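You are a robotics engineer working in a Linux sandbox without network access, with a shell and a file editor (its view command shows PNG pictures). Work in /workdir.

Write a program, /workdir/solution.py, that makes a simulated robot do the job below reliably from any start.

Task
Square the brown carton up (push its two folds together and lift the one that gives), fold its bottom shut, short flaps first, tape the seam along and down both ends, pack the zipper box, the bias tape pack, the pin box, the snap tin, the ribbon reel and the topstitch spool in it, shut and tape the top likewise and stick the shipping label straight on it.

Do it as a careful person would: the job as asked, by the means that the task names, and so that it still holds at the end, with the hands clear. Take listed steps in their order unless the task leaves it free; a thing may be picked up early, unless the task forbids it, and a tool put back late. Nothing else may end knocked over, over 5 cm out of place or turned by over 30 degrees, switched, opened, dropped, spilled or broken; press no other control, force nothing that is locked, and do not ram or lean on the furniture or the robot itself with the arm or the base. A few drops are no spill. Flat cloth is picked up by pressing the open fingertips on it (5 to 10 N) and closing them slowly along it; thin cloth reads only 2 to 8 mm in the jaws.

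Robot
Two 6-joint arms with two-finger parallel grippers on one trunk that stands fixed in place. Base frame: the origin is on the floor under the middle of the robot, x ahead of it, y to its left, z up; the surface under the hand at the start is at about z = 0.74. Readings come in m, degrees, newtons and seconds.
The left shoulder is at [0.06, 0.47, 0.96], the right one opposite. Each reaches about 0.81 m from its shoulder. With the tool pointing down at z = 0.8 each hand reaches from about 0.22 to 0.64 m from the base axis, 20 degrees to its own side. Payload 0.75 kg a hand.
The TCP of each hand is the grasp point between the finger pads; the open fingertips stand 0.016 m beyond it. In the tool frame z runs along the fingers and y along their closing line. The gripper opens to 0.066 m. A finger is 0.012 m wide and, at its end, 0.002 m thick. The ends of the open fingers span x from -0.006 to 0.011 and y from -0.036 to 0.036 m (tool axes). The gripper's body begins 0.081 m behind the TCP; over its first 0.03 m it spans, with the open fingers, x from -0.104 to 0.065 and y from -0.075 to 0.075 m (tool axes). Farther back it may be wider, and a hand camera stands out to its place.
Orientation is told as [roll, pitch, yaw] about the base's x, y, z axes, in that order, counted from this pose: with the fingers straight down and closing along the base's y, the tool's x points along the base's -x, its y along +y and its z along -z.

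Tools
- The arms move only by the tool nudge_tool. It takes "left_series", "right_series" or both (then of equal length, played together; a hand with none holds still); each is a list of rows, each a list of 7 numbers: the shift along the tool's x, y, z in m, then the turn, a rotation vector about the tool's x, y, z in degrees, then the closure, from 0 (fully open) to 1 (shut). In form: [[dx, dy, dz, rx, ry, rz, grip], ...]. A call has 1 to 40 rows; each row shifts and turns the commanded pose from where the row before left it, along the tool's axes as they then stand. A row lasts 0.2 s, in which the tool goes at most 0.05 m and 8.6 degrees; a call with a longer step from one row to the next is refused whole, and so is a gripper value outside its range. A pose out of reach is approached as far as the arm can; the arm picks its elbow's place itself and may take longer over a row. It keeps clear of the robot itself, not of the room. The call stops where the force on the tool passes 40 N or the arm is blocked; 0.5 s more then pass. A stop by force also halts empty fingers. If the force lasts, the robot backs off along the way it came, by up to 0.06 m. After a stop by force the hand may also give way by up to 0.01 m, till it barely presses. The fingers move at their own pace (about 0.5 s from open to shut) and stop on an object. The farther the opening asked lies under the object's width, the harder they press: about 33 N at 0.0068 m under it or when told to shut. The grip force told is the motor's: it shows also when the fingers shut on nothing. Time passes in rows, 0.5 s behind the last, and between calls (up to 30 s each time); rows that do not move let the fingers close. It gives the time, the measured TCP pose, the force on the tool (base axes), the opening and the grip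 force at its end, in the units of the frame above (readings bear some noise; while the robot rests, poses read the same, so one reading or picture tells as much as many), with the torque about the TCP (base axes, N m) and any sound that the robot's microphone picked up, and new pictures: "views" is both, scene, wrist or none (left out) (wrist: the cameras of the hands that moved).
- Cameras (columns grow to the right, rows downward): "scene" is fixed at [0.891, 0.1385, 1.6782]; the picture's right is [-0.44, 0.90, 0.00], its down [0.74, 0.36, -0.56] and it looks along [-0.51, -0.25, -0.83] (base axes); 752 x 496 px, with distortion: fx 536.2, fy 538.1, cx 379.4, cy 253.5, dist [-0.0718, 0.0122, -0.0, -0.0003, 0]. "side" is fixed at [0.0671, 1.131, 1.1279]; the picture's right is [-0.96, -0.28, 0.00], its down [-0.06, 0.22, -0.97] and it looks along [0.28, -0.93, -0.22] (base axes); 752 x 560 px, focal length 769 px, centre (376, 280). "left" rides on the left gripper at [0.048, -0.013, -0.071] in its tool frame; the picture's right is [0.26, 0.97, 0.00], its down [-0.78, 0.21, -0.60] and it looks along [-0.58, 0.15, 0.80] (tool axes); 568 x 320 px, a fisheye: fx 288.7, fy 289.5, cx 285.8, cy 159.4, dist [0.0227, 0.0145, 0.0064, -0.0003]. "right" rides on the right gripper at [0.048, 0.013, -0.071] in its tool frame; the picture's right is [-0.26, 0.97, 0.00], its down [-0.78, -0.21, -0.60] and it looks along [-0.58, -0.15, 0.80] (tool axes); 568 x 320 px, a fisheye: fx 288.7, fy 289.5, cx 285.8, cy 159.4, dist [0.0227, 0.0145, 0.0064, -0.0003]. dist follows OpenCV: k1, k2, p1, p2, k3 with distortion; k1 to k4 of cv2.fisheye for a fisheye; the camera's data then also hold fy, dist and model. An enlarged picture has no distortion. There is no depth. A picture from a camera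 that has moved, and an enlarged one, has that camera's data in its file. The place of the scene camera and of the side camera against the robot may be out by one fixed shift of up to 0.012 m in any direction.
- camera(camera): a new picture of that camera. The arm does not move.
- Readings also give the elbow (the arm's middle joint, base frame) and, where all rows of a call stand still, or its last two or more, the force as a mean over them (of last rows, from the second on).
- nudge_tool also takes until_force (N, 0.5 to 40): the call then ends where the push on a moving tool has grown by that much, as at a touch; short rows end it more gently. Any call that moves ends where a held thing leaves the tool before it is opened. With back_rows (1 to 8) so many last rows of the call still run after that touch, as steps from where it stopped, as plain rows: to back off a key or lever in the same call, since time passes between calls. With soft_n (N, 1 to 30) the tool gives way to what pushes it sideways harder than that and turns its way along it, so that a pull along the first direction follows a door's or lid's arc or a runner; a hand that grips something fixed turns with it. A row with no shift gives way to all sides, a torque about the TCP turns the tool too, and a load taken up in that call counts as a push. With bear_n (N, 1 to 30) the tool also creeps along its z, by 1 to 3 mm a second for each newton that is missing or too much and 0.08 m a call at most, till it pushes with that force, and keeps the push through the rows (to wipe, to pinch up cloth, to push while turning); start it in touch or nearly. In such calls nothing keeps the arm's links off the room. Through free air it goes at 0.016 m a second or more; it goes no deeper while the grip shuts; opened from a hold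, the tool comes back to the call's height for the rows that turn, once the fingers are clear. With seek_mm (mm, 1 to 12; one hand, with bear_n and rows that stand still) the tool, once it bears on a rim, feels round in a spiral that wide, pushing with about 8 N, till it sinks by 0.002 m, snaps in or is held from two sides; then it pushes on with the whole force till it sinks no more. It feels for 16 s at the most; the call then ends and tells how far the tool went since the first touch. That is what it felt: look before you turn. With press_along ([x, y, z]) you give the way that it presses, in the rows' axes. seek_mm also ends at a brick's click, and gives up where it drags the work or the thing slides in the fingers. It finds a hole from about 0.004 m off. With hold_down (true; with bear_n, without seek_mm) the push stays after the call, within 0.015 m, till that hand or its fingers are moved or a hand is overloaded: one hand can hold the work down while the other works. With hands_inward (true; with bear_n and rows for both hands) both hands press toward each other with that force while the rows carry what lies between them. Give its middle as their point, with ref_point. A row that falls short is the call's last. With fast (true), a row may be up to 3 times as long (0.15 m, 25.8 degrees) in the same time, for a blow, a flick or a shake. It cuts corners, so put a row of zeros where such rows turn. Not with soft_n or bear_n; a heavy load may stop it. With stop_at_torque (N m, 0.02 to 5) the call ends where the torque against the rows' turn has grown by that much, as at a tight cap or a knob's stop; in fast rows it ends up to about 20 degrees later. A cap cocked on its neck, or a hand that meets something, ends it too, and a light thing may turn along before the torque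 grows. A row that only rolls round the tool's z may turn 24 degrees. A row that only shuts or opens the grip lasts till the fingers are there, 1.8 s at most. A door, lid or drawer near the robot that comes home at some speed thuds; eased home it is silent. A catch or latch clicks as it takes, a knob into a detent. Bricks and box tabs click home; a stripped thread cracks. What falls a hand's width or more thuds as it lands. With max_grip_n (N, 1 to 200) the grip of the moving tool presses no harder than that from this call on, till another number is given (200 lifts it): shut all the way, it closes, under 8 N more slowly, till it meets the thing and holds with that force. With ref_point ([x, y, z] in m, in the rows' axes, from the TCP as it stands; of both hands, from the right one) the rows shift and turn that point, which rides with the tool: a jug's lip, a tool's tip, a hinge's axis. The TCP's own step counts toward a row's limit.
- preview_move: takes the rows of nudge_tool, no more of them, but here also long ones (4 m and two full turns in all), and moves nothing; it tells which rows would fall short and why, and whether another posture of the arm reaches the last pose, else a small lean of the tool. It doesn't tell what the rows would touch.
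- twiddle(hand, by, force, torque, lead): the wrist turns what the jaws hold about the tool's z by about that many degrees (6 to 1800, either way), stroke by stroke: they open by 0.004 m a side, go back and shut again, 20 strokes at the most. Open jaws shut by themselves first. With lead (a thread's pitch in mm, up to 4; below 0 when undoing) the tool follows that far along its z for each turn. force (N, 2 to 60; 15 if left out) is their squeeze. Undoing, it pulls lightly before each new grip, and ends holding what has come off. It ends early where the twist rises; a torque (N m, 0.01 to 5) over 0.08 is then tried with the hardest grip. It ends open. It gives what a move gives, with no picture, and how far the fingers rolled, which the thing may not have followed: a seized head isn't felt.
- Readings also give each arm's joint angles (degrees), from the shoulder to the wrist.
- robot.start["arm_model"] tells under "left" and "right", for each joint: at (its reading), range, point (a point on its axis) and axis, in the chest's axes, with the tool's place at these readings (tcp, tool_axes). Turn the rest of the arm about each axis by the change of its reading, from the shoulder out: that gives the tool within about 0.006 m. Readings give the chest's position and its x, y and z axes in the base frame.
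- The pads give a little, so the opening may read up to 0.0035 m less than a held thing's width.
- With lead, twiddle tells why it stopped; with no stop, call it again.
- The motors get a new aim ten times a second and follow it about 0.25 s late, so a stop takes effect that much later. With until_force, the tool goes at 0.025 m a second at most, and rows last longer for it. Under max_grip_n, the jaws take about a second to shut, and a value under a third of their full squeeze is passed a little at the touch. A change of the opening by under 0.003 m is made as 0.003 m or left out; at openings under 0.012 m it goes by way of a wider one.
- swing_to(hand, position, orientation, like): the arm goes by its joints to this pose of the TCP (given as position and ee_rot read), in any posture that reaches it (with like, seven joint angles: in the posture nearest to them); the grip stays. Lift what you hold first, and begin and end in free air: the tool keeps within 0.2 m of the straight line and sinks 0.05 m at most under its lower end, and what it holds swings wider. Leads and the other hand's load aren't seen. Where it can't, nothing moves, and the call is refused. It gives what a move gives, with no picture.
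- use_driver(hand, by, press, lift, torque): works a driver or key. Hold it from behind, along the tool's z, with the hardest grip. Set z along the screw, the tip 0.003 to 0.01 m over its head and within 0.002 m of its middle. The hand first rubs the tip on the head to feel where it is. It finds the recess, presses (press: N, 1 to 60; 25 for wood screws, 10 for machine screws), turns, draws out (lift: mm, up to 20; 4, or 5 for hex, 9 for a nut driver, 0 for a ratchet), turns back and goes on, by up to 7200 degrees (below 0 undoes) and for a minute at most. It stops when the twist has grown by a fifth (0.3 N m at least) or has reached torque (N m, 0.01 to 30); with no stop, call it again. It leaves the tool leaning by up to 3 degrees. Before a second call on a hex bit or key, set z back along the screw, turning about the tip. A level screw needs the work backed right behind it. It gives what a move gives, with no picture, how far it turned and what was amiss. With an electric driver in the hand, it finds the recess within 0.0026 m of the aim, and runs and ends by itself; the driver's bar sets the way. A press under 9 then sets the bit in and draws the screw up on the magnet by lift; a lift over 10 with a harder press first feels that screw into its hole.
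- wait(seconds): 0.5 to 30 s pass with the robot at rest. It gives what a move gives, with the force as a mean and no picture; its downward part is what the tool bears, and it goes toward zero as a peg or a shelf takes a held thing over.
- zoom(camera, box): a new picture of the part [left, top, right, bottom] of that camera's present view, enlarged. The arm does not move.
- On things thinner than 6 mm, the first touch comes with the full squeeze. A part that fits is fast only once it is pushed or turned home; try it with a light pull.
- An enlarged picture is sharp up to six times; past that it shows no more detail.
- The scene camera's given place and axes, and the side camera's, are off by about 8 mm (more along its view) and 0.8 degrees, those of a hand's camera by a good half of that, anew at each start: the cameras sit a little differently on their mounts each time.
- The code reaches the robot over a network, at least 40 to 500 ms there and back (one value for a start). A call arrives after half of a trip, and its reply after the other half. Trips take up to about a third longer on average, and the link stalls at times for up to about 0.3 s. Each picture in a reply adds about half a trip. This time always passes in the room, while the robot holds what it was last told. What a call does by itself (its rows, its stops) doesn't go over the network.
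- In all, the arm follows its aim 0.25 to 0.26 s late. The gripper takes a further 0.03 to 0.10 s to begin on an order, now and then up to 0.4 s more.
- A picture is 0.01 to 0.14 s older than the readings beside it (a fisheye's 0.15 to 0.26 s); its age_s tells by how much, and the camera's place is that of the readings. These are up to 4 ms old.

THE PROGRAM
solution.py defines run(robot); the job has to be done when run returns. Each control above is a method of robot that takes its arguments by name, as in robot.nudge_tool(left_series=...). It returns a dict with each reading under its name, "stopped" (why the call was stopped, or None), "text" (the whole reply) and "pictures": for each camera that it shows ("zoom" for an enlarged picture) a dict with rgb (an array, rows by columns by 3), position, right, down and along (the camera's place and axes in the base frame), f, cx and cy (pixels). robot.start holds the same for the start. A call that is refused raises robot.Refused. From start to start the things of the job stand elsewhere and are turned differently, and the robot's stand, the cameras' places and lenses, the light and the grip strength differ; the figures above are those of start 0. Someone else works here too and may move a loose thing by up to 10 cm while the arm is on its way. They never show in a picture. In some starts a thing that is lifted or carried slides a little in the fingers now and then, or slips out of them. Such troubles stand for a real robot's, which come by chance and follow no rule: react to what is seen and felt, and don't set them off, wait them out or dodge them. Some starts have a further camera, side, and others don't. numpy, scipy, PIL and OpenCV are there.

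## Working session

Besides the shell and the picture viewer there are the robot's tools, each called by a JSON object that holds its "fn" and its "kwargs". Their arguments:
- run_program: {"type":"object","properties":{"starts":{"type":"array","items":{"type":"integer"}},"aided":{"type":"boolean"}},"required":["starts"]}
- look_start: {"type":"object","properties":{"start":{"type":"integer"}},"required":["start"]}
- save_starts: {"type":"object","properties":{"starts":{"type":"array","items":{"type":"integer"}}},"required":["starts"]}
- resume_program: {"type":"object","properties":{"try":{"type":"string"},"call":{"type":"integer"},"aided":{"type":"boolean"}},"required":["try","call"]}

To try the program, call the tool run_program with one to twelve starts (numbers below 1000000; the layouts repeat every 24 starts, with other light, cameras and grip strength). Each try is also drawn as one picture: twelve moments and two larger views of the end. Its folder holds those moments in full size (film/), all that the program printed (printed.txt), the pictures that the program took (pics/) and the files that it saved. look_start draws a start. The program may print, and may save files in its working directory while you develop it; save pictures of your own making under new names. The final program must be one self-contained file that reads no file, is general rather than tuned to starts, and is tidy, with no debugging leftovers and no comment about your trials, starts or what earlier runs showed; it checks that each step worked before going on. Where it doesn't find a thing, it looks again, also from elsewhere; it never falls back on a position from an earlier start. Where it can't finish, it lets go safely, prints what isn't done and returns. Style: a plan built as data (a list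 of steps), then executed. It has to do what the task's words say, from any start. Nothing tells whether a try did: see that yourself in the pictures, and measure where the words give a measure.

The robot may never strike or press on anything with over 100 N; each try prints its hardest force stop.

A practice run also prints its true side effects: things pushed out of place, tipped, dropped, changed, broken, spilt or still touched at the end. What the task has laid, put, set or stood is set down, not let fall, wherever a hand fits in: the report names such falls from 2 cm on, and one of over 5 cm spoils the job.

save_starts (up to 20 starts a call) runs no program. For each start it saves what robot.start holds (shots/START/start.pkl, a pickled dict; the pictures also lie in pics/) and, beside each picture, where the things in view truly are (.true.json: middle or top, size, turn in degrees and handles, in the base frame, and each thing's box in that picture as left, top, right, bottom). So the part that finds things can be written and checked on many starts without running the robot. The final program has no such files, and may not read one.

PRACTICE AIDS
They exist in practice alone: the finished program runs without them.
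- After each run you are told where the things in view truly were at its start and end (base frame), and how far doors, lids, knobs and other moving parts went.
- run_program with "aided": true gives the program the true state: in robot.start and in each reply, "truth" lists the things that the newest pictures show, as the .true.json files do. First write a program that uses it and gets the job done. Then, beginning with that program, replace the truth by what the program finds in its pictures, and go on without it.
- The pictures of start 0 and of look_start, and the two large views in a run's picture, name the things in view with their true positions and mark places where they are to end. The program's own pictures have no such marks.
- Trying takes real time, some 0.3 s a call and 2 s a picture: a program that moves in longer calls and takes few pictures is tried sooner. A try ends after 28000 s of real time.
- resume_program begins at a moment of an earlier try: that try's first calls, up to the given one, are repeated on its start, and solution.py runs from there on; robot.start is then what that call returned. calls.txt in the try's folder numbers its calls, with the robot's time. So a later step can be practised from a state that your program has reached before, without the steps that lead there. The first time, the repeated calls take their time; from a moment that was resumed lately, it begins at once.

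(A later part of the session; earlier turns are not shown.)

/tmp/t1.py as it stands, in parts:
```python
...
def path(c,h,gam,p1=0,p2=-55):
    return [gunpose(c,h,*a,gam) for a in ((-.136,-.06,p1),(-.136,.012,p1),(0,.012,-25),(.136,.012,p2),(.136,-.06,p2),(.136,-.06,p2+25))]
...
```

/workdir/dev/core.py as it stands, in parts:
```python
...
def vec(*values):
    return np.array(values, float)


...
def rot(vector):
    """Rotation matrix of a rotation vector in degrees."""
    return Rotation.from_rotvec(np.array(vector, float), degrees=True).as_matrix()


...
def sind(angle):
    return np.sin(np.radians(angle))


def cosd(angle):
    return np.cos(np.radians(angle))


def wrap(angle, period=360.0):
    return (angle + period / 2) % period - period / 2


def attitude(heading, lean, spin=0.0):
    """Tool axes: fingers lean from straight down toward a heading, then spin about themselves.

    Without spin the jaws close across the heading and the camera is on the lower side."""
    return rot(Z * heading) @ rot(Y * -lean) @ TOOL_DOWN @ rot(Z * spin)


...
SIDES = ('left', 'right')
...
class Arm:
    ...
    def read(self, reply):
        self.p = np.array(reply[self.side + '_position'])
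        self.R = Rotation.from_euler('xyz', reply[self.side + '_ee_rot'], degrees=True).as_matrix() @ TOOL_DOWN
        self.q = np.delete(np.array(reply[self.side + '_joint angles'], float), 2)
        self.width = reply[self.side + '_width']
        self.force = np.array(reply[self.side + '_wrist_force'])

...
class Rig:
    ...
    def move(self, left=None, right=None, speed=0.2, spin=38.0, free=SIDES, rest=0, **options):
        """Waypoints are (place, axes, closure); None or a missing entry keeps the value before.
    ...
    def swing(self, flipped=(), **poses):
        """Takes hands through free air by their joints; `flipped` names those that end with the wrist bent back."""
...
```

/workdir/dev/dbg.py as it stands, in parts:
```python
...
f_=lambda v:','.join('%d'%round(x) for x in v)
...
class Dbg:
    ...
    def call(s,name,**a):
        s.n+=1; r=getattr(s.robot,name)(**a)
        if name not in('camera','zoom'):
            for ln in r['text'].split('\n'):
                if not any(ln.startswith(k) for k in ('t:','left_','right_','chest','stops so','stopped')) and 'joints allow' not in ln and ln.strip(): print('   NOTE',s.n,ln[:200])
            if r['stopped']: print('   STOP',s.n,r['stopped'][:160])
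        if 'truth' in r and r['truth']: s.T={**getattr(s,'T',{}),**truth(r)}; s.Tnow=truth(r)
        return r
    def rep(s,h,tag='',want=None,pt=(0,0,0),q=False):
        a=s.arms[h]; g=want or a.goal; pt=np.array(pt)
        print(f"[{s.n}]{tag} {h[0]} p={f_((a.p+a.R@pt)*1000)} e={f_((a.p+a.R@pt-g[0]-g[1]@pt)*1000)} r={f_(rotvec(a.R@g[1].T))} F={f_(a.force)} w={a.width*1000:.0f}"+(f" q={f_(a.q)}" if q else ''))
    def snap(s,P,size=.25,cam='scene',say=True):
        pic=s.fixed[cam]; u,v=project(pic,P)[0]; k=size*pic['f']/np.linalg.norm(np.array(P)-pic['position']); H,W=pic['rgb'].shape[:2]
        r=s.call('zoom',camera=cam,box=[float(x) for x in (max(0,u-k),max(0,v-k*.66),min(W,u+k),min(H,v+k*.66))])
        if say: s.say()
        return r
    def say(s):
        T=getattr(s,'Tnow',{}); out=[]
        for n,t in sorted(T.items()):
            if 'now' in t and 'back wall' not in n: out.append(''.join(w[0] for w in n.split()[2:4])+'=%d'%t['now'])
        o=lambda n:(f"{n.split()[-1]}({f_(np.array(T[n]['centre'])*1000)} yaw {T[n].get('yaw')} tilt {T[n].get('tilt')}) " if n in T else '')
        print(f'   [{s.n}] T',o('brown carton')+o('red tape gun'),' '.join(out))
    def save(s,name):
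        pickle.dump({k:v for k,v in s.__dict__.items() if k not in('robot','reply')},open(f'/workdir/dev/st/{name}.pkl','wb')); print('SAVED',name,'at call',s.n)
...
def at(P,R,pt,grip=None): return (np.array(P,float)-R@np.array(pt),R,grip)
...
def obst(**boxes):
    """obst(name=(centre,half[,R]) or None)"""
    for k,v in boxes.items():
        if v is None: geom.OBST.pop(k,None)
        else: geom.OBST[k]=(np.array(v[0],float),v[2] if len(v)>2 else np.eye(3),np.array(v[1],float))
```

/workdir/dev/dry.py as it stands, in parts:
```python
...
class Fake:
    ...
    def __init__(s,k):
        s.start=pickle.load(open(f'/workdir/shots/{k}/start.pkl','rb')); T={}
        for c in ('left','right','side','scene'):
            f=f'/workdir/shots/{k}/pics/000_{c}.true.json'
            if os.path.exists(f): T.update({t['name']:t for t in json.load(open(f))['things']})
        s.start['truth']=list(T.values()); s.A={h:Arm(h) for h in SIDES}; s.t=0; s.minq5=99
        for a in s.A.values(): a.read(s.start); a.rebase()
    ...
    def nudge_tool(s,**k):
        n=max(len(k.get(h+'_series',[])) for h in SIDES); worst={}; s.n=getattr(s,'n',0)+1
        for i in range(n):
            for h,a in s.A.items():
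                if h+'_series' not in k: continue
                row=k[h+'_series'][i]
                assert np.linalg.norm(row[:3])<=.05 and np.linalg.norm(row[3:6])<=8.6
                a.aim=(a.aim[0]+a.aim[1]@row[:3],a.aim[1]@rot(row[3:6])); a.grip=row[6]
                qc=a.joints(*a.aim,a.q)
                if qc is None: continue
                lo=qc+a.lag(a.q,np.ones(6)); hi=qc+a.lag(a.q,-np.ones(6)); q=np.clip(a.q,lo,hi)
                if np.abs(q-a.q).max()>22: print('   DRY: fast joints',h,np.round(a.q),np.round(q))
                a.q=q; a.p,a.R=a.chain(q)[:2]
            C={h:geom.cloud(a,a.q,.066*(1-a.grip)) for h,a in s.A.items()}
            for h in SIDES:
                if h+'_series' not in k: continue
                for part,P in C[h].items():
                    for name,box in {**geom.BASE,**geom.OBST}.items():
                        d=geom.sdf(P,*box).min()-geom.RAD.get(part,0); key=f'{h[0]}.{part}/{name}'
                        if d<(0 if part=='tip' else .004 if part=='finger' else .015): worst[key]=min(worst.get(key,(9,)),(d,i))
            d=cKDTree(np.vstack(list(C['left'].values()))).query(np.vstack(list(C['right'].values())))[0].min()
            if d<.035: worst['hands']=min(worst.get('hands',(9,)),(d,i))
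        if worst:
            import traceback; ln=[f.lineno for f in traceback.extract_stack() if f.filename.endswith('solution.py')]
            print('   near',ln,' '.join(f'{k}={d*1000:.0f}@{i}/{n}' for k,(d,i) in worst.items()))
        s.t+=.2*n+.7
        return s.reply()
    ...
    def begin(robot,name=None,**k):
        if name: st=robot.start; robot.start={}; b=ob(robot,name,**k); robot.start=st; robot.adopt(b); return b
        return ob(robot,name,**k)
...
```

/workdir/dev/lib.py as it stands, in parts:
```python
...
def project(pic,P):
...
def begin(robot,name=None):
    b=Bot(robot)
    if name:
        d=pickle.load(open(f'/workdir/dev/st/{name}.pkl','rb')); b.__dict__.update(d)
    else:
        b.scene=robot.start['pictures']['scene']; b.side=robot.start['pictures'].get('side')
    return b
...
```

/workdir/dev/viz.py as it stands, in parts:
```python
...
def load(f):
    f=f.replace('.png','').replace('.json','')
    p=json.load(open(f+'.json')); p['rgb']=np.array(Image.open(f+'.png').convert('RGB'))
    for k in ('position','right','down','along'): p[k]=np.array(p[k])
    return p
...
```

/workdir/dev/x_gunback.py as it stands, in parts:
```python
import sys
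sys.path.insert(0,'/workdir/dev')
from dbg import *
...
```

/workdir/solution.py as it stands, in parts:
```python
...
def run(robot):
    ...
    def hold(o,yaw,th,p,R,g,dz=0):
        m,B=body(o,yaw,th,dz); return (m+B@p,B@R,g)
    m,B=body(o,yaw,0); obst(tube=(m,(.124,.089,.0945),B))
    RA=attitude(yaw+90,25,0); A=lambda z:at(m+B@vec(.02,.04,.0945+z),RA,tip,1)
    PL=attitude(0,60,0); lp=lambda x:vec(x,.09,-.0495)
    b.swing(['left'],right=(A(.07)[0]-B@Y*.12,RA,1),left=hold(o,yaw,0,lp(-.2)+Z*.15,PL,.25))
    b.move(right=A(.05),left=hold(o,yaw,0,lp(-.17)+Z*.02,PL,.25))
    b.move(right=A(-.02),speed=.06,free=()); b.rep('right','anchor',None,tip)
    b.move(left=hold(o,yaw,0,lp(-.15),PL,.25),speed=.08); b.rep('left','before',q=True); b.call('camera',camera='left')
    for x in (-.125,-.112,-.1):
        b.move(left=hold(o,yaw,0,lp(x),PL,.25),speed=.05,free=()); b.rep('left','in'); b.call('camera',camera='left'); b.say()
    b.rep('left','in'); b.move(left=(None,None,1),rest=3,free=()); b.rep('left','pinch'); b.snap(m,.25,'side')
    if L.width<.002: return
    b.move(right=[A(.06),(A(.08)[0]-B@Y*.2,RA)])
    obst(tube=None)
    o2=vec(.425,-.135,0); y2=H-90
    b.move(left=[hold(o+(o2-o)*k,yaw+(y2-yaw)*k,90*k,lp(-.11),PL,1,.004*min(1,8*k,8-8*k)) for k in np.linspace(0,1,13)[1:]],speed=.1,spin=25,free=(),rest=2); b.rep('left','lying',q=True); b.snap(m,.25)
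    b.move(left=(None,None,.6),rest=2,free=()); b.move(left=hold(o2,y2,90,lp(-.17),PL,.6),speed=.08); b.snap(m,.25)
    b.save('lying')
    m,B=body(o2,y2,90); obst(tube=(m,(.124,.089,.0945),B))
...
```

View /tmp/m.png

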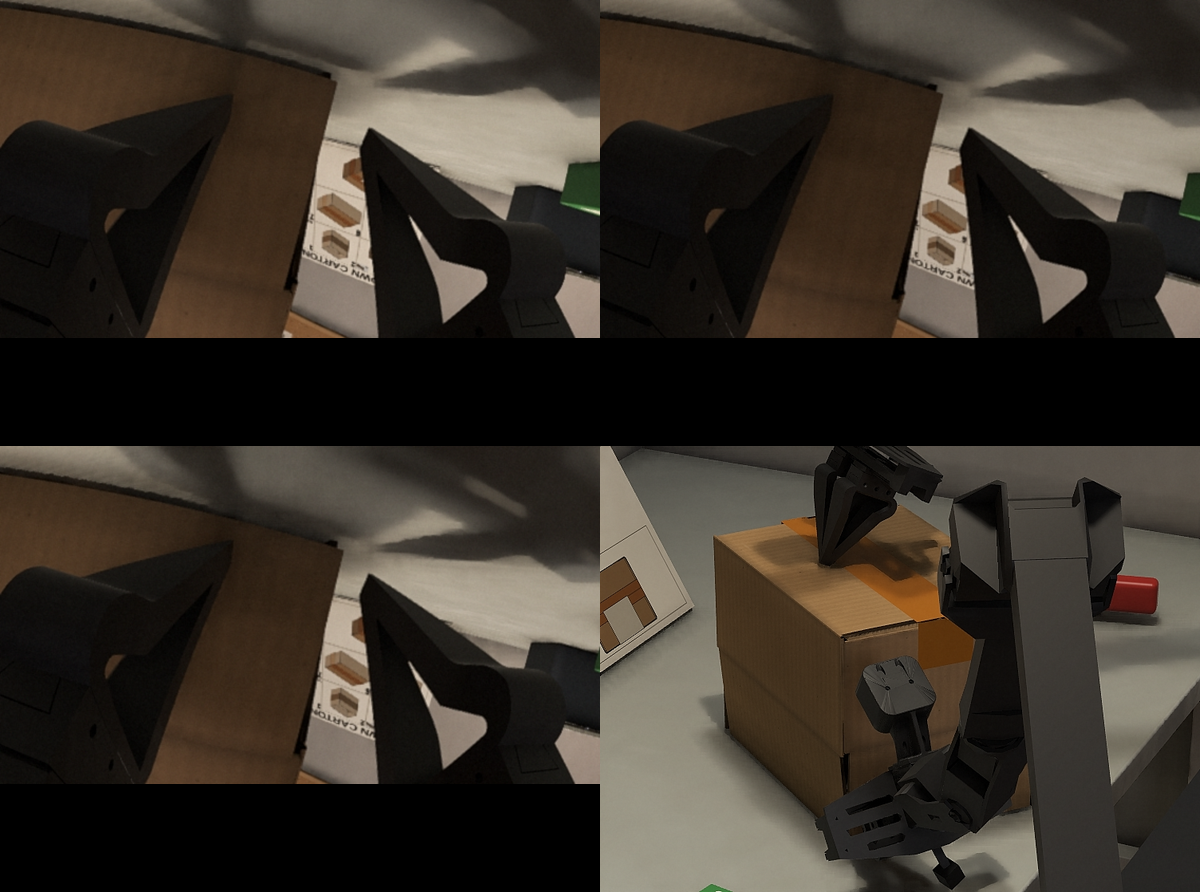

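```bash
cd /workdir; python3 - <<'E'
s=open('solution.py').read()
i=s.index("    for x in (-.125"); j=s.index("    b.rep('left','in'); b.move(left=(None")
s=s[:i]+"""    b.snap(m,.25,'side'); b.snap(m,.25)
    b.move(left=hold(o,yaw,0,lp(-.12),PL,.25),speed=.05,free=()); b.rep('left','in')
    for dy in (-.012,-.025,.015,0):
        p=A(-.02); b.move(right=(p[0]+B@Y*dy,p[1]),speed=.03,free=()); b.rep('right','dy%.3f'%dy,None,tip); b.rep('left'); b.snap(m,.25,'side'); print({k[13:]:v['now'] for k,v in b.Tnow.items() if 'top flap' in k})
        if b.T['brown carton left top flap']['now']>4: break
    b.move(left=hold(o,yaw,0,lp(-.102),PL,.25),speed=.05,free=())
"""+s[j:]
open('solution.py','w').write(s)
E
python3 dev/dry.py 23 | tail -1
```

```text
dry ok, t=59
```

{"fn": "resume_program", "kwargs": {"try": "055_start23", "call": 149, "aided": true}}

```text
start 23: the program ran to its end; ended at 402 s after 37 calls; force stops 0; side effects: none; picture: runs/057_start23/film.png
truly, at the start (base frame, m): brown carton middle [0.477, -0.055, 0.742], turned -90.0 degrees; zipper box middle [0.337, 0.163, 0.754], turned -59.0 degrees; brown carton inside top [0.432, -0.055, 0.828], turned -90.0 degrees; bias tape pack middle [0.474, 0.132, 0.751], turned 70.0 degrees; pin box middle [0.558, 0.334, 0.752], turned 9.0 degrees; snap tin middle [0.445, 0.342, 0.755], turned 91.0 degrees; ribbon reel middle [0.467, 0.267, 0.754], turned 104.0 degrees; topstitch spool middle [0.377, 0.316, 0.768], turned 40.0 degrees; shipping label middle [0.672, 0.21, 0.815], turned -90.0 degrees; brown carton left bottom flap middle [0.387, -0.02, 0.749], turned to 0.0 degrees (shut 90.0, open 0.0); brown carton front bottom flap middle [0.383, -0.055, 0.742], turned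 to 0.0 degrees (shut 90.0, open 0.0); brown carton back bottom flap middle [0.383, -0.225, 0.752], turned to 0.0 degrees (shut 90.0, open 0.0); brown carton left wall middle [0.477, -0.02, 0.749], turned to 2.0 degrees (shut 90.0, open 0.0); brown carton right bottom flap middle [0.387, -0.26, 0.745], turned to -0.0 degrees (shut 90.0, open 0.0); brown carton back wall middle [0.477, -0.225, 0.752], turned to 178.0 degrees (shut 90.0, open 0.0); brown carton right wall middle [0.477, -0.26, 0.745], turned to 2.0 degrees (shut 90.0, open 0.0)
truly, at the end (base frame, m): brown carton middle [0.491, -0.078, 0.792], turned -45.0 degrees; zipper box middle [0.337, 0.163, 0.754], turned -59.0 degrees; bias tape pack middle [0.472, 0.162, 0.751], turned 80.0 degrees; pin box middle [0.558, 0.334, 0.752], turned 9.0 degrees; snap tin middle [0.445, 0.342, 0.755], turned 91.0 degrees; ribbon reel middle [0.467, 0.267, 0.754], turned 104.0 degrees; topstitch spool middle [0.377, 0.316, 0.768], turned 40.0 degrees; shipping label middle [0.672, 0.21, 0.815], turned -90.0 degrees; brown carton left top flap middle [0.345, -0.056, 0.882], turned to -1.5 degrees (shut 90.0, open 0.0); brown carton back top flap middle [0.375, -0.205, 0.886], turned to 1.3 degrees (shut 90.0, open 0.0); brown carton left wall middle [0.346, -0.057, 0.792], turned to 87.7 degrees (shut 90.0, open 0.0); brown carton right top flap middle [0.52, -0.227, 0.882], turned to -0.0 degrees (shut 90.0, open 0.0); brown carton back wall middle [0.374, -0.206, 0.792], turned to 92.3 degrees (shut 90.0, open 0.0); brown carton front top flap middle [0.491, -0.078, 0.886], turned to 0.9 degrees (shut 90.0, open 0.0); brown carton left bottom flap middle [0.377, -0.086, 0.748], turned to 93.3 degrees (shut 90.0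, open 0.0); brown carton back bottom flap middle [0.404, -0.175, 0.742], turned to 90.4 degrees (shut 90.0, open 0.0)
truly, parts that move: brown carton left bottom flap turns from 90 (shut) to 0 (open) degrees: 0 at the start, 0 to 94.7 on the way, 93.3 at the end; brown carton front bottom flap turns from 90 (shut) to 0 (open) degrees: 0 at the start, 0 to 90.4 on the way, 90.3 at the end; brown carton back bottom flap turns from 90 (shut) to 0 (open) degrees: 0 at the start, 0 to 90.4 on the way, 90.4 at the end; brown carton left wall turns from 90 (shut) to 0 (open) degrees: 2 at the start, 2 to 87.7 on the way, 87.7 at the end; brown carton right bottom flap turns from 90 (shut) to 0 (open) degrees: -0 at the start, -0 to 96.2 on the way, 95.2 at the end; brown carton back wall turns from 90 (shut) to 0 (open) degrees: 178 at the start, 92.3 to 178 on the way, 92.3 at the end; brown carton right wall turns from 90 (shut) to 0 (open) degrees: 2 at the start, 2 to 87.7 on the way, 87.7 at the end; brown carton front top flap turns from 90 (shut) to 0 (open) degrees: 0.7 at the start, 0.7 to 1 on the way, 0.9 at the end
[0.472, 0.162, 0.751]
[153]anchor r p=504,-106,936 e=5,8,27 r=2,-2,0 F=1,2,24 w=0
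[154]before l p=388,26,784 e=0,0,0 r=0,0,0 F=-1,1,1 w=50 q=62,42,109,43,-35,-23
   [156] T carton(415,-199,876 yaw -35.0 tilt 90)  bb=90 fb=90 lb=94 lt=1 lw=87 rb=96
   [157] T carton(415,-199,876 yaw -35.0 tilt 90)  bb=90 fb=90 lb=94 lt=1 lw=87 rb=96
[158]in l p=405,8,776 e=-8,0,-9 r=1,1,-1 F=-10,10,2 w=50
[159]dy-0.012 r p=501,-121,937 e=8,2,28 r=2,-3,0 F=7,4,11 w=0
[159] l p=410,8,778 e=-3,0,-7 r=1,0,-1 F=-3,4,0 w=50
   [160] T carton(410,-213,876 yaw -37.0 tilt 90)  bb=90 fb=90 lb=94 lt=3 lw=87 rb=96
{'left top flap': 3.3}
[161]dy-0.025 r p=492,-131,937 e=7,3,28 r=2,-3,0 F=7,5,12 w=0
[161] l p=411,8,779 e=-2,1,-6 r=1,0,0 F=-3,3,1 w=50
   [162] T carton(400,-220,876 yaw -38.0 tilt 90)  bb=90 fb=90 lb=94 lt=3 rb=96 rw=87
{'left top flap': 3.4}
[163]dy0.015 r p=516,-100,943 e=8,1,34 r=2,-3,0 F=-4,-6,16 w=0
[163] l p=412,8,779 e=-2,0,-6 r=1,0,-1 F=-2,3,2 w=50
   [164] T carton(420,-194,902 yaw -38.0 tilt 99)  bb=90 fb=90 lb=94 lt=3 lw=87 rb=96
{'left top flap': 3.9}
[165]dy0.000 r p=506,-113,940 e=7,0,31 r=2,-3,0 F=3,0,14 w=0
[165] l p=412,8,779 e=-2,0,-6 r=1,0,0 F=-3,4,1 w=50
   [166] T carton(412,-205,888 yaw -38.0 tilt 94)  bb=90 fb=90 lb=94 lt=4 lw=87 rb=96
{'left top flap': 4.0}
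[167]in l p=424,-2,781 e=-4,0,-4 r=1,0,-1 F=-4,5,1 w=50
[168]pinch l p=427,-2,781 e=-1,1,-4 r=1,0,0 F=-4,4,3 w=3
   [169] T carton(426,-219,876 yaw -35.0 tilt 90)  bb=90 bt=1 fb=90 lb=94 lt=7 rb=96
[171]lying l p=380,-23,918 e=-2,-1,-1 r=1,0,0 F=-1,5,1 w=3 q=74,44,92,66,-69,-130
   [172] T carton(394,-188,744 yaw -45.0 tilt 1)  bb=90 bt=0 lb=94 lt=6 lw=87 rb=95
   [175] T carton(395,-193,742 yaw -45.0 tilt 0)  bb=90 bt=0 lb=94 lt=0 lw=87 rb=95
SAVED lying at call 175
[181]pinch l p=430,-33,915 e=1,-1,0 r=0,0,0 F=-2,2,1 w=3 q=39,47,86,120,62,-51
[182]up l p=313,-152,927 e=-1,-5,18 r=-2,-1,0 F=-3,6,10 w=3 q=74,43,61,-35,37,50
   [183] T carton(497,-81,798 yaw -42.0 tilt 92)  bb=90 bt=2 ft=1 lb=93 lt=0 lw=87
   [186] T carton(491,-78,792 yaw -45.0 tilt 90)  bt=1 ft=0 lb=93 lt=-1 lw=87 rt=0
SAVED upright at call 186
```

```bash
cd /workdir; cp solution.py dev/x_flip.py
cat dev/viz.py | head -40; cat > /tmp/r.py <<'E'
import sys,pickle; sys.path.insert(0,'/workdir/dev')
from lib import *
import cv2
ims=[]
for k in range(24):
    s=pickle.load(open(f'/workdir/shots/{k}/start.pkl','rb')); pic=s['pictures']['scene']
    xs=np.arange(.95,.1,-1/230); ys=np.arange(.7,-.95,-1/230); Yy,Xx=np.meshgrid(ys,xs)
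    uv=project(pic,np.c_[Xx.ravel(),Yy.ravel(),Xx.ravel()*0+.74]).reshape(*Xx.shape,2).astype(np.float32)
    im=cv2.remap(cv2.GaussianBlur(pic['rgb'],(3,3),0),uv[...,0],uv[...,1],1)[...,::-1].copy()
    for x in (.2,.3): cv2.line(im,(0,int((.95-x)*230)),(400,int((.95-x)*230)),(255,255,0),1)
    for y in (0,.4): cv2.line(im,(int((.7-y)*230),0),(int((.7-y)*230),300),(255,255,0),1)
    cv2.putText(im,str(k),(2,14),0,.5,(0,0,255),2); ims.append(im)
cv2.imwrite('/tmp/m.png',np.vstack([np.hstack(ims[i:i+4]) for i in range(0,24,4)]))
E
python3 /tmp/r.py
```

```text
import sys,json,cv2,numpy as np
sys.path.insert(0,'/workdir/dev')
from lib import *
from PIL import Image
def load(f):
    f=f.replace('.png','').replace('.json','')
    p=json.load(open(f+'.json')); p['rgb']=np.array(Image.open(f+'.png').convert('RGB'))
    for k in ('position','right','down','along'): p[k]=np.array(p[k])
    return p
def rect(pic,o,u,v,ur,vr,res=.0005,grid=.01):
    """plane through o; picture right = u, picture up = v"""
    U=np.arange(ur[0],ur[1],res); V=np.arange(vr[1],vr[0],-res)
    P=np.array(o)+U[None,:,None]*np.array(u)+V[:,None,None]*np.array(v)
    px=project(pic,P.reshape(-1,3)).reshape(len(V),len(U),2).astype(np.float32)
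    im=cv2.remap(pic['rgb'],px[...,0],px[...,1],cv2.INTER_LINEAR)
    im=(255*(im/255.)**.7).astype(np.uint8)
    if grid:
        g=im.copy()
        for a in np.arange(np.ceil(ur[0]/grid),ur[1]/grid):
            x=int((a*grid-ur[0])/res); cv2.line(g,(x,0),(x,9999),(255,255,255) if a%5 else (0,255,255),1)
            if a%5==0: cv2.putText(im,'%d'%round(a*grid*1000),(x+2,12),0,.4,(255,255,0));cv2.putText(g,'%d'%round(a*grid*1000),(x+2,12),0,.4,(255,255,0))
        for a in np.arange(np.ceil(vr[0]/grid),vr[1]/grid):
            y=int((vr[1]-a*grid)/res); cv2.line(g,(0,y),(9999,y),(255,255,255) if a%5 else (0,255,255),1)
            if a%5==0: cv2.putText(im,'%d'%round(a*grid*1000),(2,y-2),0,.4,(255,255,0));cv2.putText(g,'%d'%round(a*grid*1000),(2,y-2),0,.4,(255,255,0))
        im=cv2.addWeighted(im,.75,g,.25,0)
    return im
def show(ims,cols=1,out='/tmp/m.png'):
    W=max(i.shape[1] for i in ims);H=max(i.shape[0] for i in ims); rows=(len(ims)+cols-1)//cols
    o=np.zeros((H*rows,W*cols,3),np.uint8)
    for k,i in enumerate(ims): o[k//cols*H:k//cols*H+i.shape[0],k%cols*W:k%cols*W+i.shape[1]]=i if i.ndim==3 else i[...,None]
    Image.fromarray(o).save(out)
def plot(series,W=300,H=200,title='',xr=None,yr=None,line=False):
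    """series: list of (x,y)"""
    im=np.full((H,W,3),255,np.uint8); X=np.concatenate([s[0] for s in series]); Y=np.concatenate([s[1] for s in series])
    xr=xr or (X.min(),X.max()+1e-9); yr=yr or (Y.min(),Y.max()+1e-9)
    f=lambda x,y:(int(5+(x-xr[0])/(xr[1]-xr[0])*(W-10)),int(H-5-(y-yr[0])/(yr[1]-yr[0])*(H-22)))
    cv2.line(im,f(xr[0],0),f(xr[1],0),(190,190,190)); cv2.line(im,f(0,yr[0]),f(0,yr[1]),(190,190,190)); cv2.rectangle(im,(0,0),(W-1,H-1),(0,0,0))
    for k,(x,y) in enumerate(series):
        c=[(0,0,220),(220,0,0),(0,150,0),(200,120,0),(150,0,150),(0,150,150)][k%6]; P=[f(a,b) for a,b in zip(x,y)]
        if line: cv2.polylines(im,[np.array(P)],False,c)
```

View /tmp/m.png

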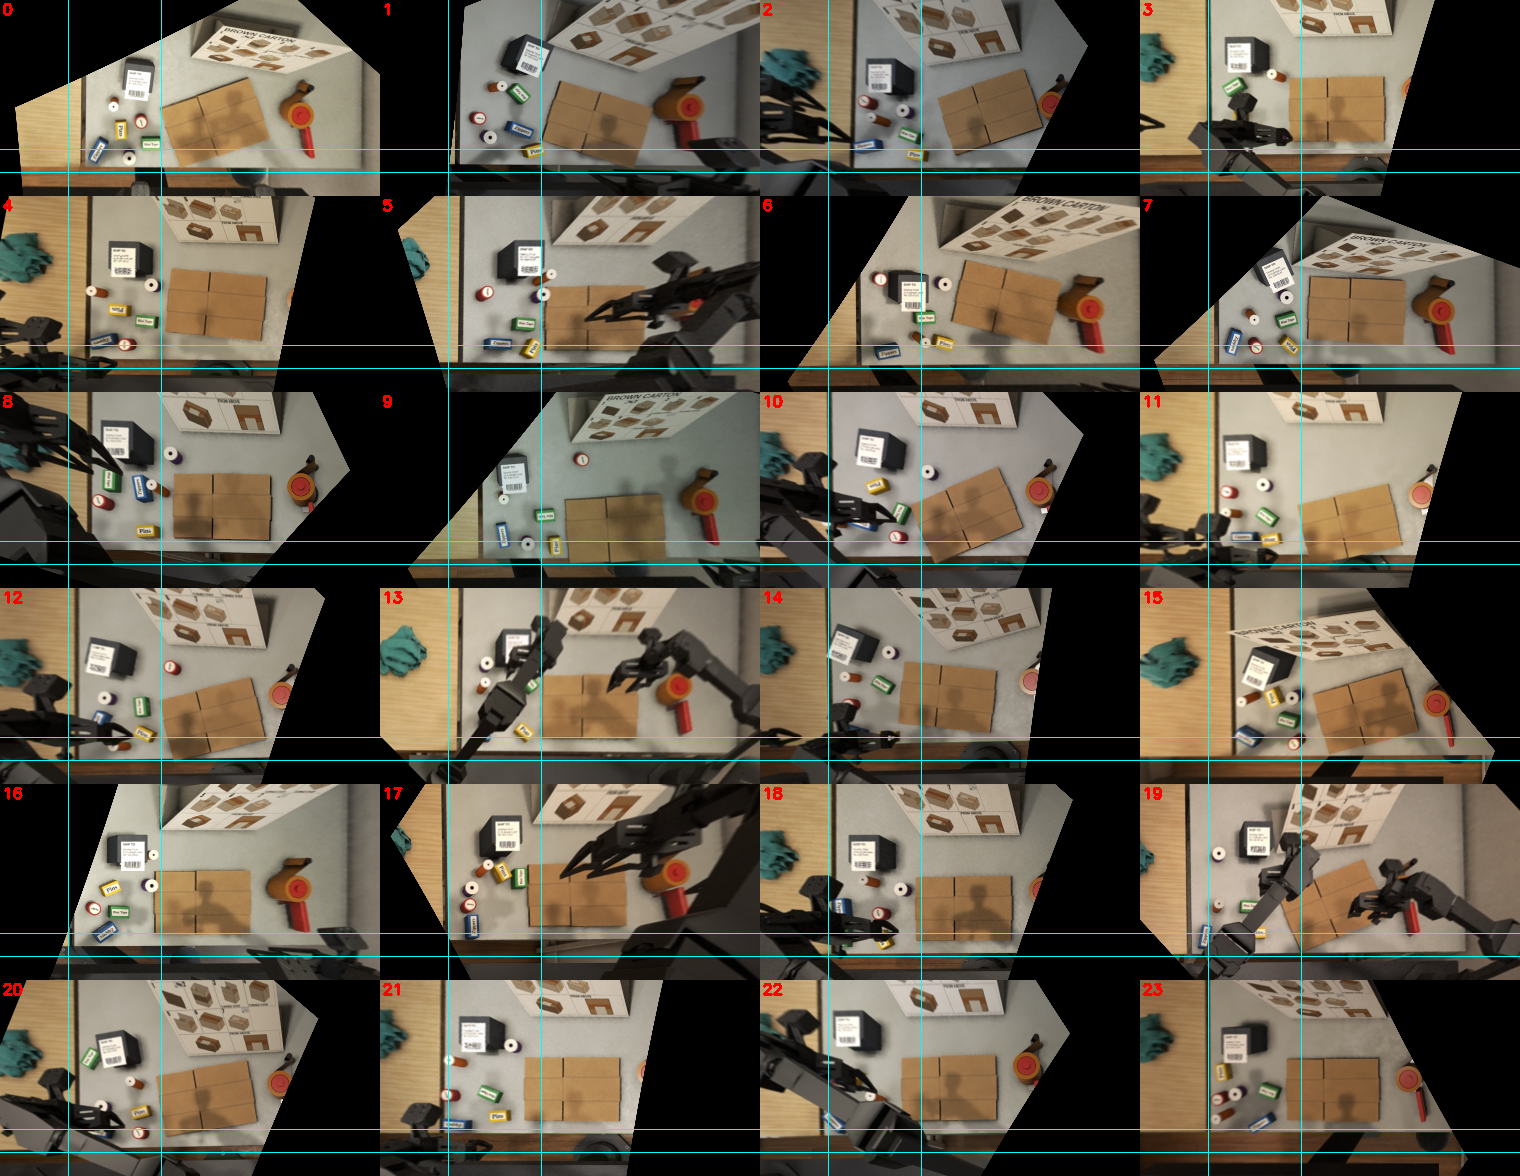

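```bash
cd /workdir
cat > solution.py <<'E'
import sys
sys.path.insert(0,'/workdir/dev')
from dbg import *
tip=vec(0,0,.016); H=45
ITEMS={'ribbon reel':(.052,.052,.028),'bias tape pack':(.08,.05,.022),'pin box':(.072,.046,.024),'zipper box':(.095,.044,.028),'topstitch spool':(.039,.039,.056),'snap tin':(.054,.054,.03)}
# x,y,base z, lean, grip offset
SLOTS={'ribbon reel':(0,.047,.005,22,0),'bias tape pack':(-.03,-.026,.008,4,.018),'pin box':(.03,-.026,.008,4,.018),'zipper box':(0,-.028,.031,4,.018),'topstitch spool':(0,.047,.033,18,0),'snap tin':(0,-.022,.059,4,0)}
def carton(b):
    f=b.T['brown carton']; yaw=f['yaw']; C=rot(Z*yaw)
    if f['centre'][2]<.77 or abs(f['centre'][2]-.792)>.01: return vec(.4325,-.142,.74),rot(Z*-45)
    return np.array(f['centre'])*vec(1,1,0)+C@vec(0,-.087,.74),C
def run(robot):
    b=begin(robot,'upright'); L,Rr=b.left,b.right
    c,C=carton(b); HZ=.105
    def rep(t): b.rep('left',t,None,tip); b.rep('right','',None,tip)
    def look(): b.snap(c+Z*.1,.25)
    def arc(s,a,r,off,x):
        n=vec(0,-s*cosd(a),-sind(a)); d=vec(0,-s*sind(a),cosd(a))
        return c+C@(vec(x,s*.085,HZ)+d*r+n*off)
    RL=attitude(-52,38,0); RR=attitude(H,10,90)
    obst(tube=(c+Z*.05,(.124,.089,.05),C),end=(c+C@vec(-.122,0,.14),(.002,.083,.045),C),end2=(c+C@vec(.122,0,.14),(.002,.083,.045),C))
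    def hook(a,off=-.006,dz=0): return dict(left=at(arc(1,a,.06,off,0)+Z*dz,RL,tip,1),right=at(arc(-1,a,.06,off,0)+Z*dz,RR,tip,1))
    def paths(P): return {h:[p[h] for p in P] for h in SIDES}
    b.move(left=(L.p+vec(0,.12,.04),None,1)); b.swing(**hook(0,.012,.06)); b.move(**hook(0,.016),speed=.08); rep('in')
    b.move(**paths([hook(a) for a in (0,-20,-40,-60,-80,-90)]),speed=.08,free=()); rep('90'); look()
    b.move(**paths([hook(a,.008) for a in (-70,-50,-30)]+[hook(-20,.008,.07)]),speed=.1); look()
    b.save('spread')
    b.move(left=(vec(.36,.2,1.0),),right=(Rr.p+C@vec(0,-.08,0),))
    c,C=carton(b); a=b.T['brown carton back top flap'].get('now',-45); a=a if a<-10 else -45
    def nip(c,C,a,g,r=.062): return (c+C@vec(-.02,-.087+r*sind(a),HZ+r*cosd(a)),C@attitude(90,-a,90),g)
    b.move(right=nip(c,C,a,.3,.12)); b.move(right=nip(c,C,a,.3),speed=.1); b.move(right=(None,None,1),rest=3,free=()); b.rep('right','pinch')
    c=vec(.46,-.18,.74); C=rot(Z*(H-90))
    b.move(right=nip(c,C,a,1),speed=.06,free=(),rest=2); b.move(right=(None,None,.5),rest=2); b.move(right=[nip(c,C,a,.5,.12)]); b.move(right=(Rr.p+Z*.08,)); look()
    c,C=carton(b)
    obst(tube=None,**{f'w{s}':(c+C@vec(0,s*.085,.052),(.12,.002,.052),C) for s in(1,-1)},**{f'f{s}':(c+C@vec(0,s*(.085+.0415*sind(-a)),HZ+.0415*cosd(a)),(.12,.002,.0415),C@rot(X*s*a)) for s in(1,-1)},end=(c+C@vec(-.122,0,.092),(.002,.083,.092),C),end2=(c+C@vec(.122,0,.092),(.002,.083,.092),C))
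    T=vec(.335,.02,.74); wait_l=(vec(.36,.24,.98),attitude(-30,0,0)); wait_r=(c+C@vec(0,-.04,.25),attitude(H,10,0))
    def pick(h,name,p,heading,lean,off=0):
        l,w,z=ITEMS[name]; R=attitude(heading,lean); P=vec(p[0],p[1],.74+min(z+.002,z*.85+.006))+rot(Z*heading)@X*off; arm=b.arms[h]
        b.move(**{h:[(vec(*(P-R[:,2]*.05)[:2],max(.9,arm.p[2]-.04)),R,0),(P-R[:,2]*.05,R)]}); b.call('camera',camera=h)
        b.move(**{h:(P,R)},speed=.1); b.move(**{h:(None,None,1)},rest=4,free=(),max_grip_n=12); b.rep(h,name)
        b.move(**{h:[(P+Z*.07,R)]},free=()); return P[2]-.74
    def put(h,name,P,R,above):
        arm=b.arms[h]; w=arm.width
        b.move(**{h:[(vec(P[0],P[1],above),R),(P+Z*.02,R)]},speed=.15); b.move(**{h:(P-Z*.002,R)},speed=.06,free=()); b.rep(h,'put')
        if h=='right': b.call('camera',camera=h)
        b.move(**{h:(None,None,max(0,1-(w+.012)/.066))},rest=2,free=()); b.move(**{h:(vec(P[0],P[1],above),R)},speed=.15)
    b.swing(right=wait_r,left=wait_l)
    for name,(x,y,z0,lean,off) in SLOTS.items():
        t=b.T[name]; p=np.array(t['centre']); l,w,z=ITEMS[name]; bear=np.degrees(np.arctan2(p[1]-.47,p[0]-.06))
        hd=bear if l==w else wrap(t['yaw'],180)
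        g=pick('left',name,p,hd,0)
        put('left',name,T+Z*g,attitude(H,0),.9); b.move(left=wait_l)
        b.snap(T,.2); p=np.array(b.T[name]['centre']); p=p if np.linalg.norm(p[:2]-T[:2])<.05 else T
        b.move(right=(T+vec(-.01,-.03,.23),attitude(H,max(lean,12))))
        g=pick('right',name,p,H,max(lean,6),off); b.move(right=(T+vec(-.01,-.03,.24),attitude(H,max(lean,12))),free=())
        put('right',name,c+C@vec(x,y+off,z0+g),C@attitude(90,lean),.98); b.move(right=wait_r); b.call('camera',camera='right'); b.say(); c,C=carton(b)
        if name in b.Tnow: print('   in carton',f_(C.T@(np.array(b.Tnow[name]['centre'])-c)*1000),b.Tnow[name]['yaw'],b.Tnow[name]['tilt'])
    look(); b.save('packed')
E
python3 dev/dry.py 23
```

```text
   near [24] hands=27@30/31
   near [24] hands=23@3/4 l.cube/end=15@3/4
   near [25] l.cube/end=14@2/11 l.rail/end=10@10/11
   near [26] l.rail/end=9@0/11
   DRY: fast joints right [ 41. -21. 150.  24.   6.  63.] [ 42. -15. 149.  61.   3.  26.]
   DRY: fast joints right [ 42. -15. 149.  61.   3.  26.] [ 42. -10. 147. 140.   4. -52.]
   DRY: fast joints right [ 30.  -5. 146. 116.  12. -37.] [ 29. -12. 148.  88.  12. -10.]
   DRY: fast joints right [ 29. -12. 148.  88.  12. -10.] [ 27. -20. 150.  62.  14.  16.]
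   DRY: fast joints right [ 27. -20. 150.  62.  14.  16.] [ 27. -26. 145.  37.  22.  42.]
   near [52, 44] l.rail/end=-1@12/14
   near [52, 44] l.rail/end=-1@1/2 l.rail/w1=9@1/2 l.rail/f1=8@1/2
   near [52, 46] l.rail/end=-1@0/3 l.rail/w1=9@0/3 l.rail/f1=8@0/3
   near [52, 46] l.rail/end=-2@0/6 l.rail/w1=9@0/6 l.rail/f1=8@0/6
   near [55, 39] r.finger/end=-1@3/5 r.rail/end=-1@3/5
   near [55, 40] r.rail/end=-2@0/3 r.finger/end=-2@0/3
   near [55, 40] r.rail/end=-1@2/5
   near [55, 41] r.rail/end=-1@1/3
   near [55] r.rail/end=15@0/4
   in carton -265,314,14 104.0 0
   near [52, 44] l.cube/f1=3@0/11 l.cube/end=10@2/11 l.rail/end=-1@10/11
   near [52, 44] l.rail/end=-1@1/2 l.rail/w1=7@1/2 l.rail/f1=9@1/2
   near [52, 46] l.rail/end=-1@0/3 l.rail/w1=7@0/3 l.rail/f1=9@0/3
   near [52, 46] l.rail/end=-2@0/6 l.rail/w1=7@0/6 l.rail/f1=8@0/6
   near [55, 39] r.finger/end=-2@4/5 r.rail/end=-1@4/5
   near [55, 40] r.rail/end=-1@0/3 r.finger/end=-1@0/3 r.rail/f1=-0@2/3 r.rail/w1=4@2/3
   near [55, 40] r.rail/end=-1@0/5 r.rail/w1=4@1/5 r.rail/f1=-0@1/5
   near [55, 41] r.rail/end=-1@2/3 r.rail/w1=9@0/3 r.rail/f1=5@0/3
   near [56, 44] r.rail/end=15@11/12 r.cube/w-1=7@11/12 r.cube/f-1=6@11/12
   near [56, 44] r.cube/w-1=4@1/2 r.cube/f-1=7@1/2 r.d405/f1=13@1/2
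   near [56, 46] r.d405/f1=13@0/3 r.cube/w-1=4@0/3 r.cube/f-1=7@0/3
   near [56, 46] r.rail/end=15@0/8 r.cube/w-1=3@0/8 r.cube/f-1=3@0/8
   in carton -164,223,11 70.0 0
   near [52, 44] l.rail/end=-1@16/18
   near [52, 44] l.rail/end=-1@1/2 l.rail/w1=8@1/2 l.rail/f1=8@1/2
   near [52, 46] l.rail/end=-1@0/3 l.rail/w1=8@0/3 l.rail/f1=8@0/3
   near [52, 46] l.rail/end=-2@0/6 l.rail/w1=8@0/6 l.rail/f1=8@0/6
   near [55, 39] r.finger/end=-2@4/5 r.rail/end=-1@4/5
   near [55, 40] r.rail/end=-1@0/3 r.finger/end=-1@0/3 r.rail/f1=1@2/3 r.rail/w1=6@2/3
   near [55, 40] r.rail/end=-1@0/5 r.rail/w1=6@1/5 r.rail/f1=1@1/5
   near [55, 41] r.rail/end=-1@2/3 r.rail/w1=11@0/3 r.rail/f1=6@0/3
   near [56, 44] r.cube/w-1=9@13/14 r.cube/f-1=7@13/14
   near [56, 44] r.rail/end2=15@1/2 r.cube/w-1=4@1/2 r.cube/f-1=5@1/2 r.d405/f1=14@1/2
   near [56, 46] r.rail/end2=15@0/3 r.d405/f1=14@0/3 r.cube/w-1=4@0/3 r.cube/f-1=5@0/3
   near [56, 46] r.cube/w-1=3@0/8 r.cube/f-1=4@0/8
   in carton -248,425,12 9.0 0
   near [52, 44] l.rail/end=-1@17/18
   near [52, 44] l.rail/end=-1@1/2 l.rail/w1=9@1/2 l.rail/f1=8@1/2
   near [52, 46] l.rail/end=-1@0/3 l.rail/w1=9@0/3 l.rail/f1=8@0/3
   near [52, 46] l.rail/end=-2@0/6 l.rail/w1=9@0/6 l.rail/f1=8@0/6
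   near [55, 39] r.finger/end=-2@4/5 r.rail/end=-1@4/5
   near [55, 40] r.rail/end=-1@0/3 r.finger/end=-1@0/3 r.rail/w1=10@2/3 r.rail/f1=4@2/3
   near [55, 40] r.rail/end=-1@0/5 r.rail/w1=10@1/5 r.rail/f1=4@1/5
   near [55, 41] r.rail/end=-1@2/3 r.rail/w1=14@0/3 r.rail/f1=9@0/3
   near [56, 44] r.cube/w-1=12@1/2 r.cube/f-1=9@1/2
   near [56, 46] r.cube/w-1=12@0/3 r.cube/f-1=9@0/3
   near [56, 46] r.cube/f-1=10@0/8
   in carton -283,148,14 -59.0 0
   near [52, 44] l.rail/end=-1@13/14
   near [52, 44] l.rail/end=-1@1/2
   near [52, 46] l.rail/end=-1@0/3
   near [52, 46] l.rail/end=-1@0/5
   near [55, 39] r.rail/end=-1@4/5 r.finger/end=-1@3/5
   near [55, 40] r.rail/end=-2@0/3 r.finger/end=-1@0/3
   near [55, 40] r.rail/end=-1@0/5
   near [55, 41] r.rail/end=-1@1/3
   in carton -363,285,28 40.0 0
   near [52, 44] l.rail/end=-1@14/16
   near [52, 44] l.rail/end=-1@1/2 l.rail/w1=10@1/2 l.rail/f1=9@1/2
   near [52, 46] l.rail/end=-1@0/3 l.rail/w1=10@0/3 l.rail/f1=9@0/3
   near [52, 46] l.rail/end=-2@0/6 l.rail/w1=10@0/6 l.rail/f1=9@0/6
   near [55, 39] r.finger/end=-2@4/5 r.rail/end=-1@4/5
   near [55, 40] r.rail/end=-2@2/3 r.finger/end=-2@1/3
   near [55, 40] r.rail/end=-2@1/5
   near [55, 41] r.rail/end=-1@0/3
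   in carton -333,351,15 91.0 0
dry ok, t=245
```

{"fn": "resume_program", "kwargs": {"try": "057_start23", "call": 186, "aided": true}}

```text
start 23: the program ran to its end; ended at 697 s after 168 calls; force stops 3, the hardest at 45 N; side effects: order ribbon was dropped, not set down; snap tin was let fall 2 cm into its place; ribbon reel was let fall 6 cm into its place; topstitch spool was let fall 3 cm into its place; picture: runs/058_start23/film.png
truly, at the start (base frame, m): brown carton middle [0.477, -0.055, 0.742], turned -90.0 degrees; zipper box middle [0.337, 0.163, 0.754], turned -59.0 degrees; brown carton inside top [0.432, -0.055, 0.828], turned -90.0 degrees; bias tape pack middle [0.474, 0.132, 0.751], turned 70.0 degrees; pin box middle [0.558, 0.334, 0.752], turned 9.0 degrees; snap tin middle [0.445, 0.342, 0.755], turned 91.0 degrees; ribbon reel middle [0.467, 0.267, 0.754], turned 104.0 degrees; topstitch spool middle [0.377, 0.316, 0.768], turned 40.0 degrees; shipping label middle [0.672, 0.21, 0.815], turned -90.0 degrees; brown carton left bottom flap middle [0.387, -0.02, 0.749], turned to 0.0 degrees (shut 90.0, open 0.0); brown carton front bottom flap middle [0.383, -0.055, 0.742], turned to 0.0 degrees (shut 90.0, open 0.0); brown carton back bottom flap middle [0.383, -0.225, 0.752], turned to 0.0 degrees (shut 90.0, open 0.0); brown carton left wall middle [0.477, -0.02, 0.749], turned to 2.0 degrees (shut 90.0, open 0.0); brown carton right bottom flap middle [0.387, -0.26, 0.745], turned to -0.0 degrees (shut 90.0, open 0.0); brown carton back wall middle [0.477, -0.225, 0.752], turned to 178.0 degrees (shut 90.0, open 0.0); brown carton right wall middle [0.477, -0.26, 0.745], turned to 2.0 degrees (shut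 90.0, open 0.0)
truly, at the end (base frame, m): brown carton middle [0.527, -0.077, 0.792], turned -41.0 degrees; zipper box middle [0.432, -0.156, 0.768], turned 55.0 degrees; bias tape pack middle [0.312, 0.011, 0.751], turned 37.0 degrees; pin box middle [0.466, -0.193, 0.758], turned 49.0 degrees; snap tin middle [0.452, -0.18, 0.797], turned 176.0 degrees; ribbon reel middle [0.396, 0.002, 0.754], turned -170.0 degrees; topstitch spool middle [0.497, -0.113, 0.772], turned 117.0 degrees; shipping label middle [0.672, 0.21, 0.815], turned -90.0 degrees; brown carton back top flap middle [0.396, -0.238, 0.871], turned to -49.2 degrees (shut 90.0, open 0.0); brown carton left top flap middle [0.38, -0.065, 0.882], turned to -0.5 degrees (shut 90.0, open 0.0); brown carton back wall middle [0.418, -0.213, 0.792], turned to 92.3 degrees (shut 90.0, open 0.0); brown carton right top flap middle [0.564, -0.225, 0.882], turned to -0.0 degrees (shut 90.0, open 0.0); brown carton front top flap middle [0.548, -0.053, 0.872], turned to -47.7 degrees (shut 90.0, open 0.0); brown carton left wall middle [0.38, -0.065, 0.792], turned to 87.7 degrees (shut 90.0, open 0.0); brown carton back bottom flap middle [0.446, -0.18, 0.742], turned to 90.3 degrees (shut 90.0, open 0.0); brown carton left bottom flap middle [0.414, -0.092, 0.746], turned to 90.0 degrees (shut 90.0, open 0.0)
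truly, parts that move: brown carton left bottom flap turns from 90 (shut) to 0 (open) degrees: 0 at the start, 0 to 94.7 on the way, 90 at the end; brown carton front bottom flap turns from 90 (shut) to 0 (open) degrees: 0 at the start, 0 to 90.4 on the way, 90.2 at the end; brown carton back bottom flap turns from 90 (shut) to 0 (open) degrees: 0 at the start, 0 to 90.4 on the way, 90.3 at the end; brown carton left wall turns from 90 (shut) to 0 (open) degrees: 2 at the start, 2 to 87.7 on the way, 87.7 at the end; brown carton right bottom flap turns from 90 (shut) to 0 (open) degrees: -0 at the start, -0 to 96.2 on the way, 90 at the end; brown carton back wall turns from 90 (shut) to 0 (open) degrees: 178 at the start, 92.3 to 178 on the way, 92.3 at the end; brown carton right wall turns from 90 (shut) to 0 (open) degrees: 2 at the start, 2 to 87.7 on the way, 87.7 at the end; brown carton front top flap turns from 90 (shut) to 0 (open) degrees: 0.7 at the start, -92.6 to 1 on the way, -47.7 at the end
=1,1,1 r=1,0,0 F=-3,-2,1 w=0
   [228] T carton(526,-74,792 yaw -41.0 tilt 90)  bb=90 bt=-49 ft=-47 lt=0 lw=87 rt=0
   in carton -179,34,14 176.0 0
[232]bias tape pack l p=472,163,759 e=-1,1,-3 r=0,0,0 F=-3,2,3 w=49
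[235]put l p=339,12,783 e=4,-8,21 r=-2,-1,0 F=-7,10,20 w=48
   [239] T carton(526,-74,792 yaw -41.0 tilt 90)  bb=90 bt=-49 ft=-47 lt=0 lw=87 rt=0
[244]bias tape pack r p=354,38,786 e=8,1,1 r=1,-1,0 F=-1,-2,21 w=42
[248]put r p=442,-127,769 e=0,-1,-1 r=0,0,0 F=0,0,1 w=0
   [253] T carton(526,-74,792 yaw -41.0 tilt 90)  bb=90 bt=-49 ft=-47 lt=0 lw=87 rt=0
   in carton -201,18,27 46.0 65
[257]pin box l p=558,335,762 e=-2,0,-3 r=0,0,0 F=1,0,5 w=45
[260]put l p=336,16,783 e=1,-4,19 r=-1,-1,0 F=-9,14,29 w=43
   [264] T carton(528,-75,792 yaw -41.0 tilt 90)  bb=90 bt=-49 ft=-47 lt=0 lw=87 rt=0
[269]pin box r p=355,44,787 e=3,4,1 r=1,-1,0 F=-2,-1,15 w=46
[273]put r p=487,-166,772 e=1,-1,0 r=0,0,0 F=-1,0,3 w=46
   [278] T carton(528,-75,792 yaw -41.0 tilt 90)  bb=90 bt=-49 ft=-47 lt=0 lw=87 rt=0
   in carton 29,-40,19 49.0 7
[282]zipper box l p=337,162,767 e=-1,0,-2 r=0,0,0 F=-2,4,4 w=43
[285]put l p=337,16,778 e=2,-4,10 r=-1,0,0 F=-1,2,14 w=44
   [289] T carton(528,-75,792 yaw -41.0 tilt 90)  bb=90 bt=-49 ft=-47 lt=0 lw=87 rt=0
[294]zipper box r p=358,39,786 e=6,1,1 r=1,-1,0 F=0,-2,13 w=46
[298]put r p=464,-149,800 e=0,-1,1 r=0,0,0 F=1,1,2 w=43
   [303] T carton(525,-77,792 yaw -41.0 tilt 90)  bb=90 bt=-49 ft=-47 lt=0 lw=87 rt=0
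   in carton -18,-34,28 55.0 81
[307]topstitch spool l p=376,317,790 e=-1,0,-2 r=0,0,0 F=-1,1,4 w=38
[310]put l p=338,16,806 e=3,-4,15 r=-1,-1,0 F=-1,3,18 w=38
   [314] T carton(525,-77,792 yaw -41.0 tilt 90)  bb=90 bt=-49 ft=-47 lt=0 lw=87 rt=0
[319]topstitch spool r p=343,25,794 e=2,3,0 r=0,0,0 F=-2,-3,3 w=38
[323]put r p=499,-108,824 e=0,0,0 r=0,0,0 F=0,1,2 w=38
   [328] T carton(525,-77,792 yaw -41.0 tilt 90)  bb=90 bt=-49 ft=-47 lt=0 lw=87 rt=0
   in carton 2,41,32 117.0 0
[332]snap tin l p=445,343,770 e=0,0,-1 r=0,0,1 F=2,0,9 w=53
[335]put l p=337,17,777 e=2,-3,8 r=-1,-1,0 F=0,2,14 w=52
   [339] T carton(527,-77,792 yaw -41.0 tilt 90)  bb=90 bt=-49 ft=-47 lt=0 lw=87 rt=0
[344]snap tin r p=344,27,784 e=5,0,0 r=0,-1,0 F=0,-2,13 w=52
[348]put r p=454,-160,828 e=0,-1,0 r=0,0,0 F=0,2,2 w=52
   [353] T carton(527,-77,792 yaw -41.0 tilt 90)  bb=90 bt=-49 ft=-47 lb=90 lt=0 lw=87 rt=0
   in carton 11,-40,57 176.0 35
   [354] T carton(527,-77,792 yaw -41.0 tilt 90)  bb=90 bt=-49 ft=-47 lb=90 lt=0 lw=87 rt=0
SAVED packed at call 354
```

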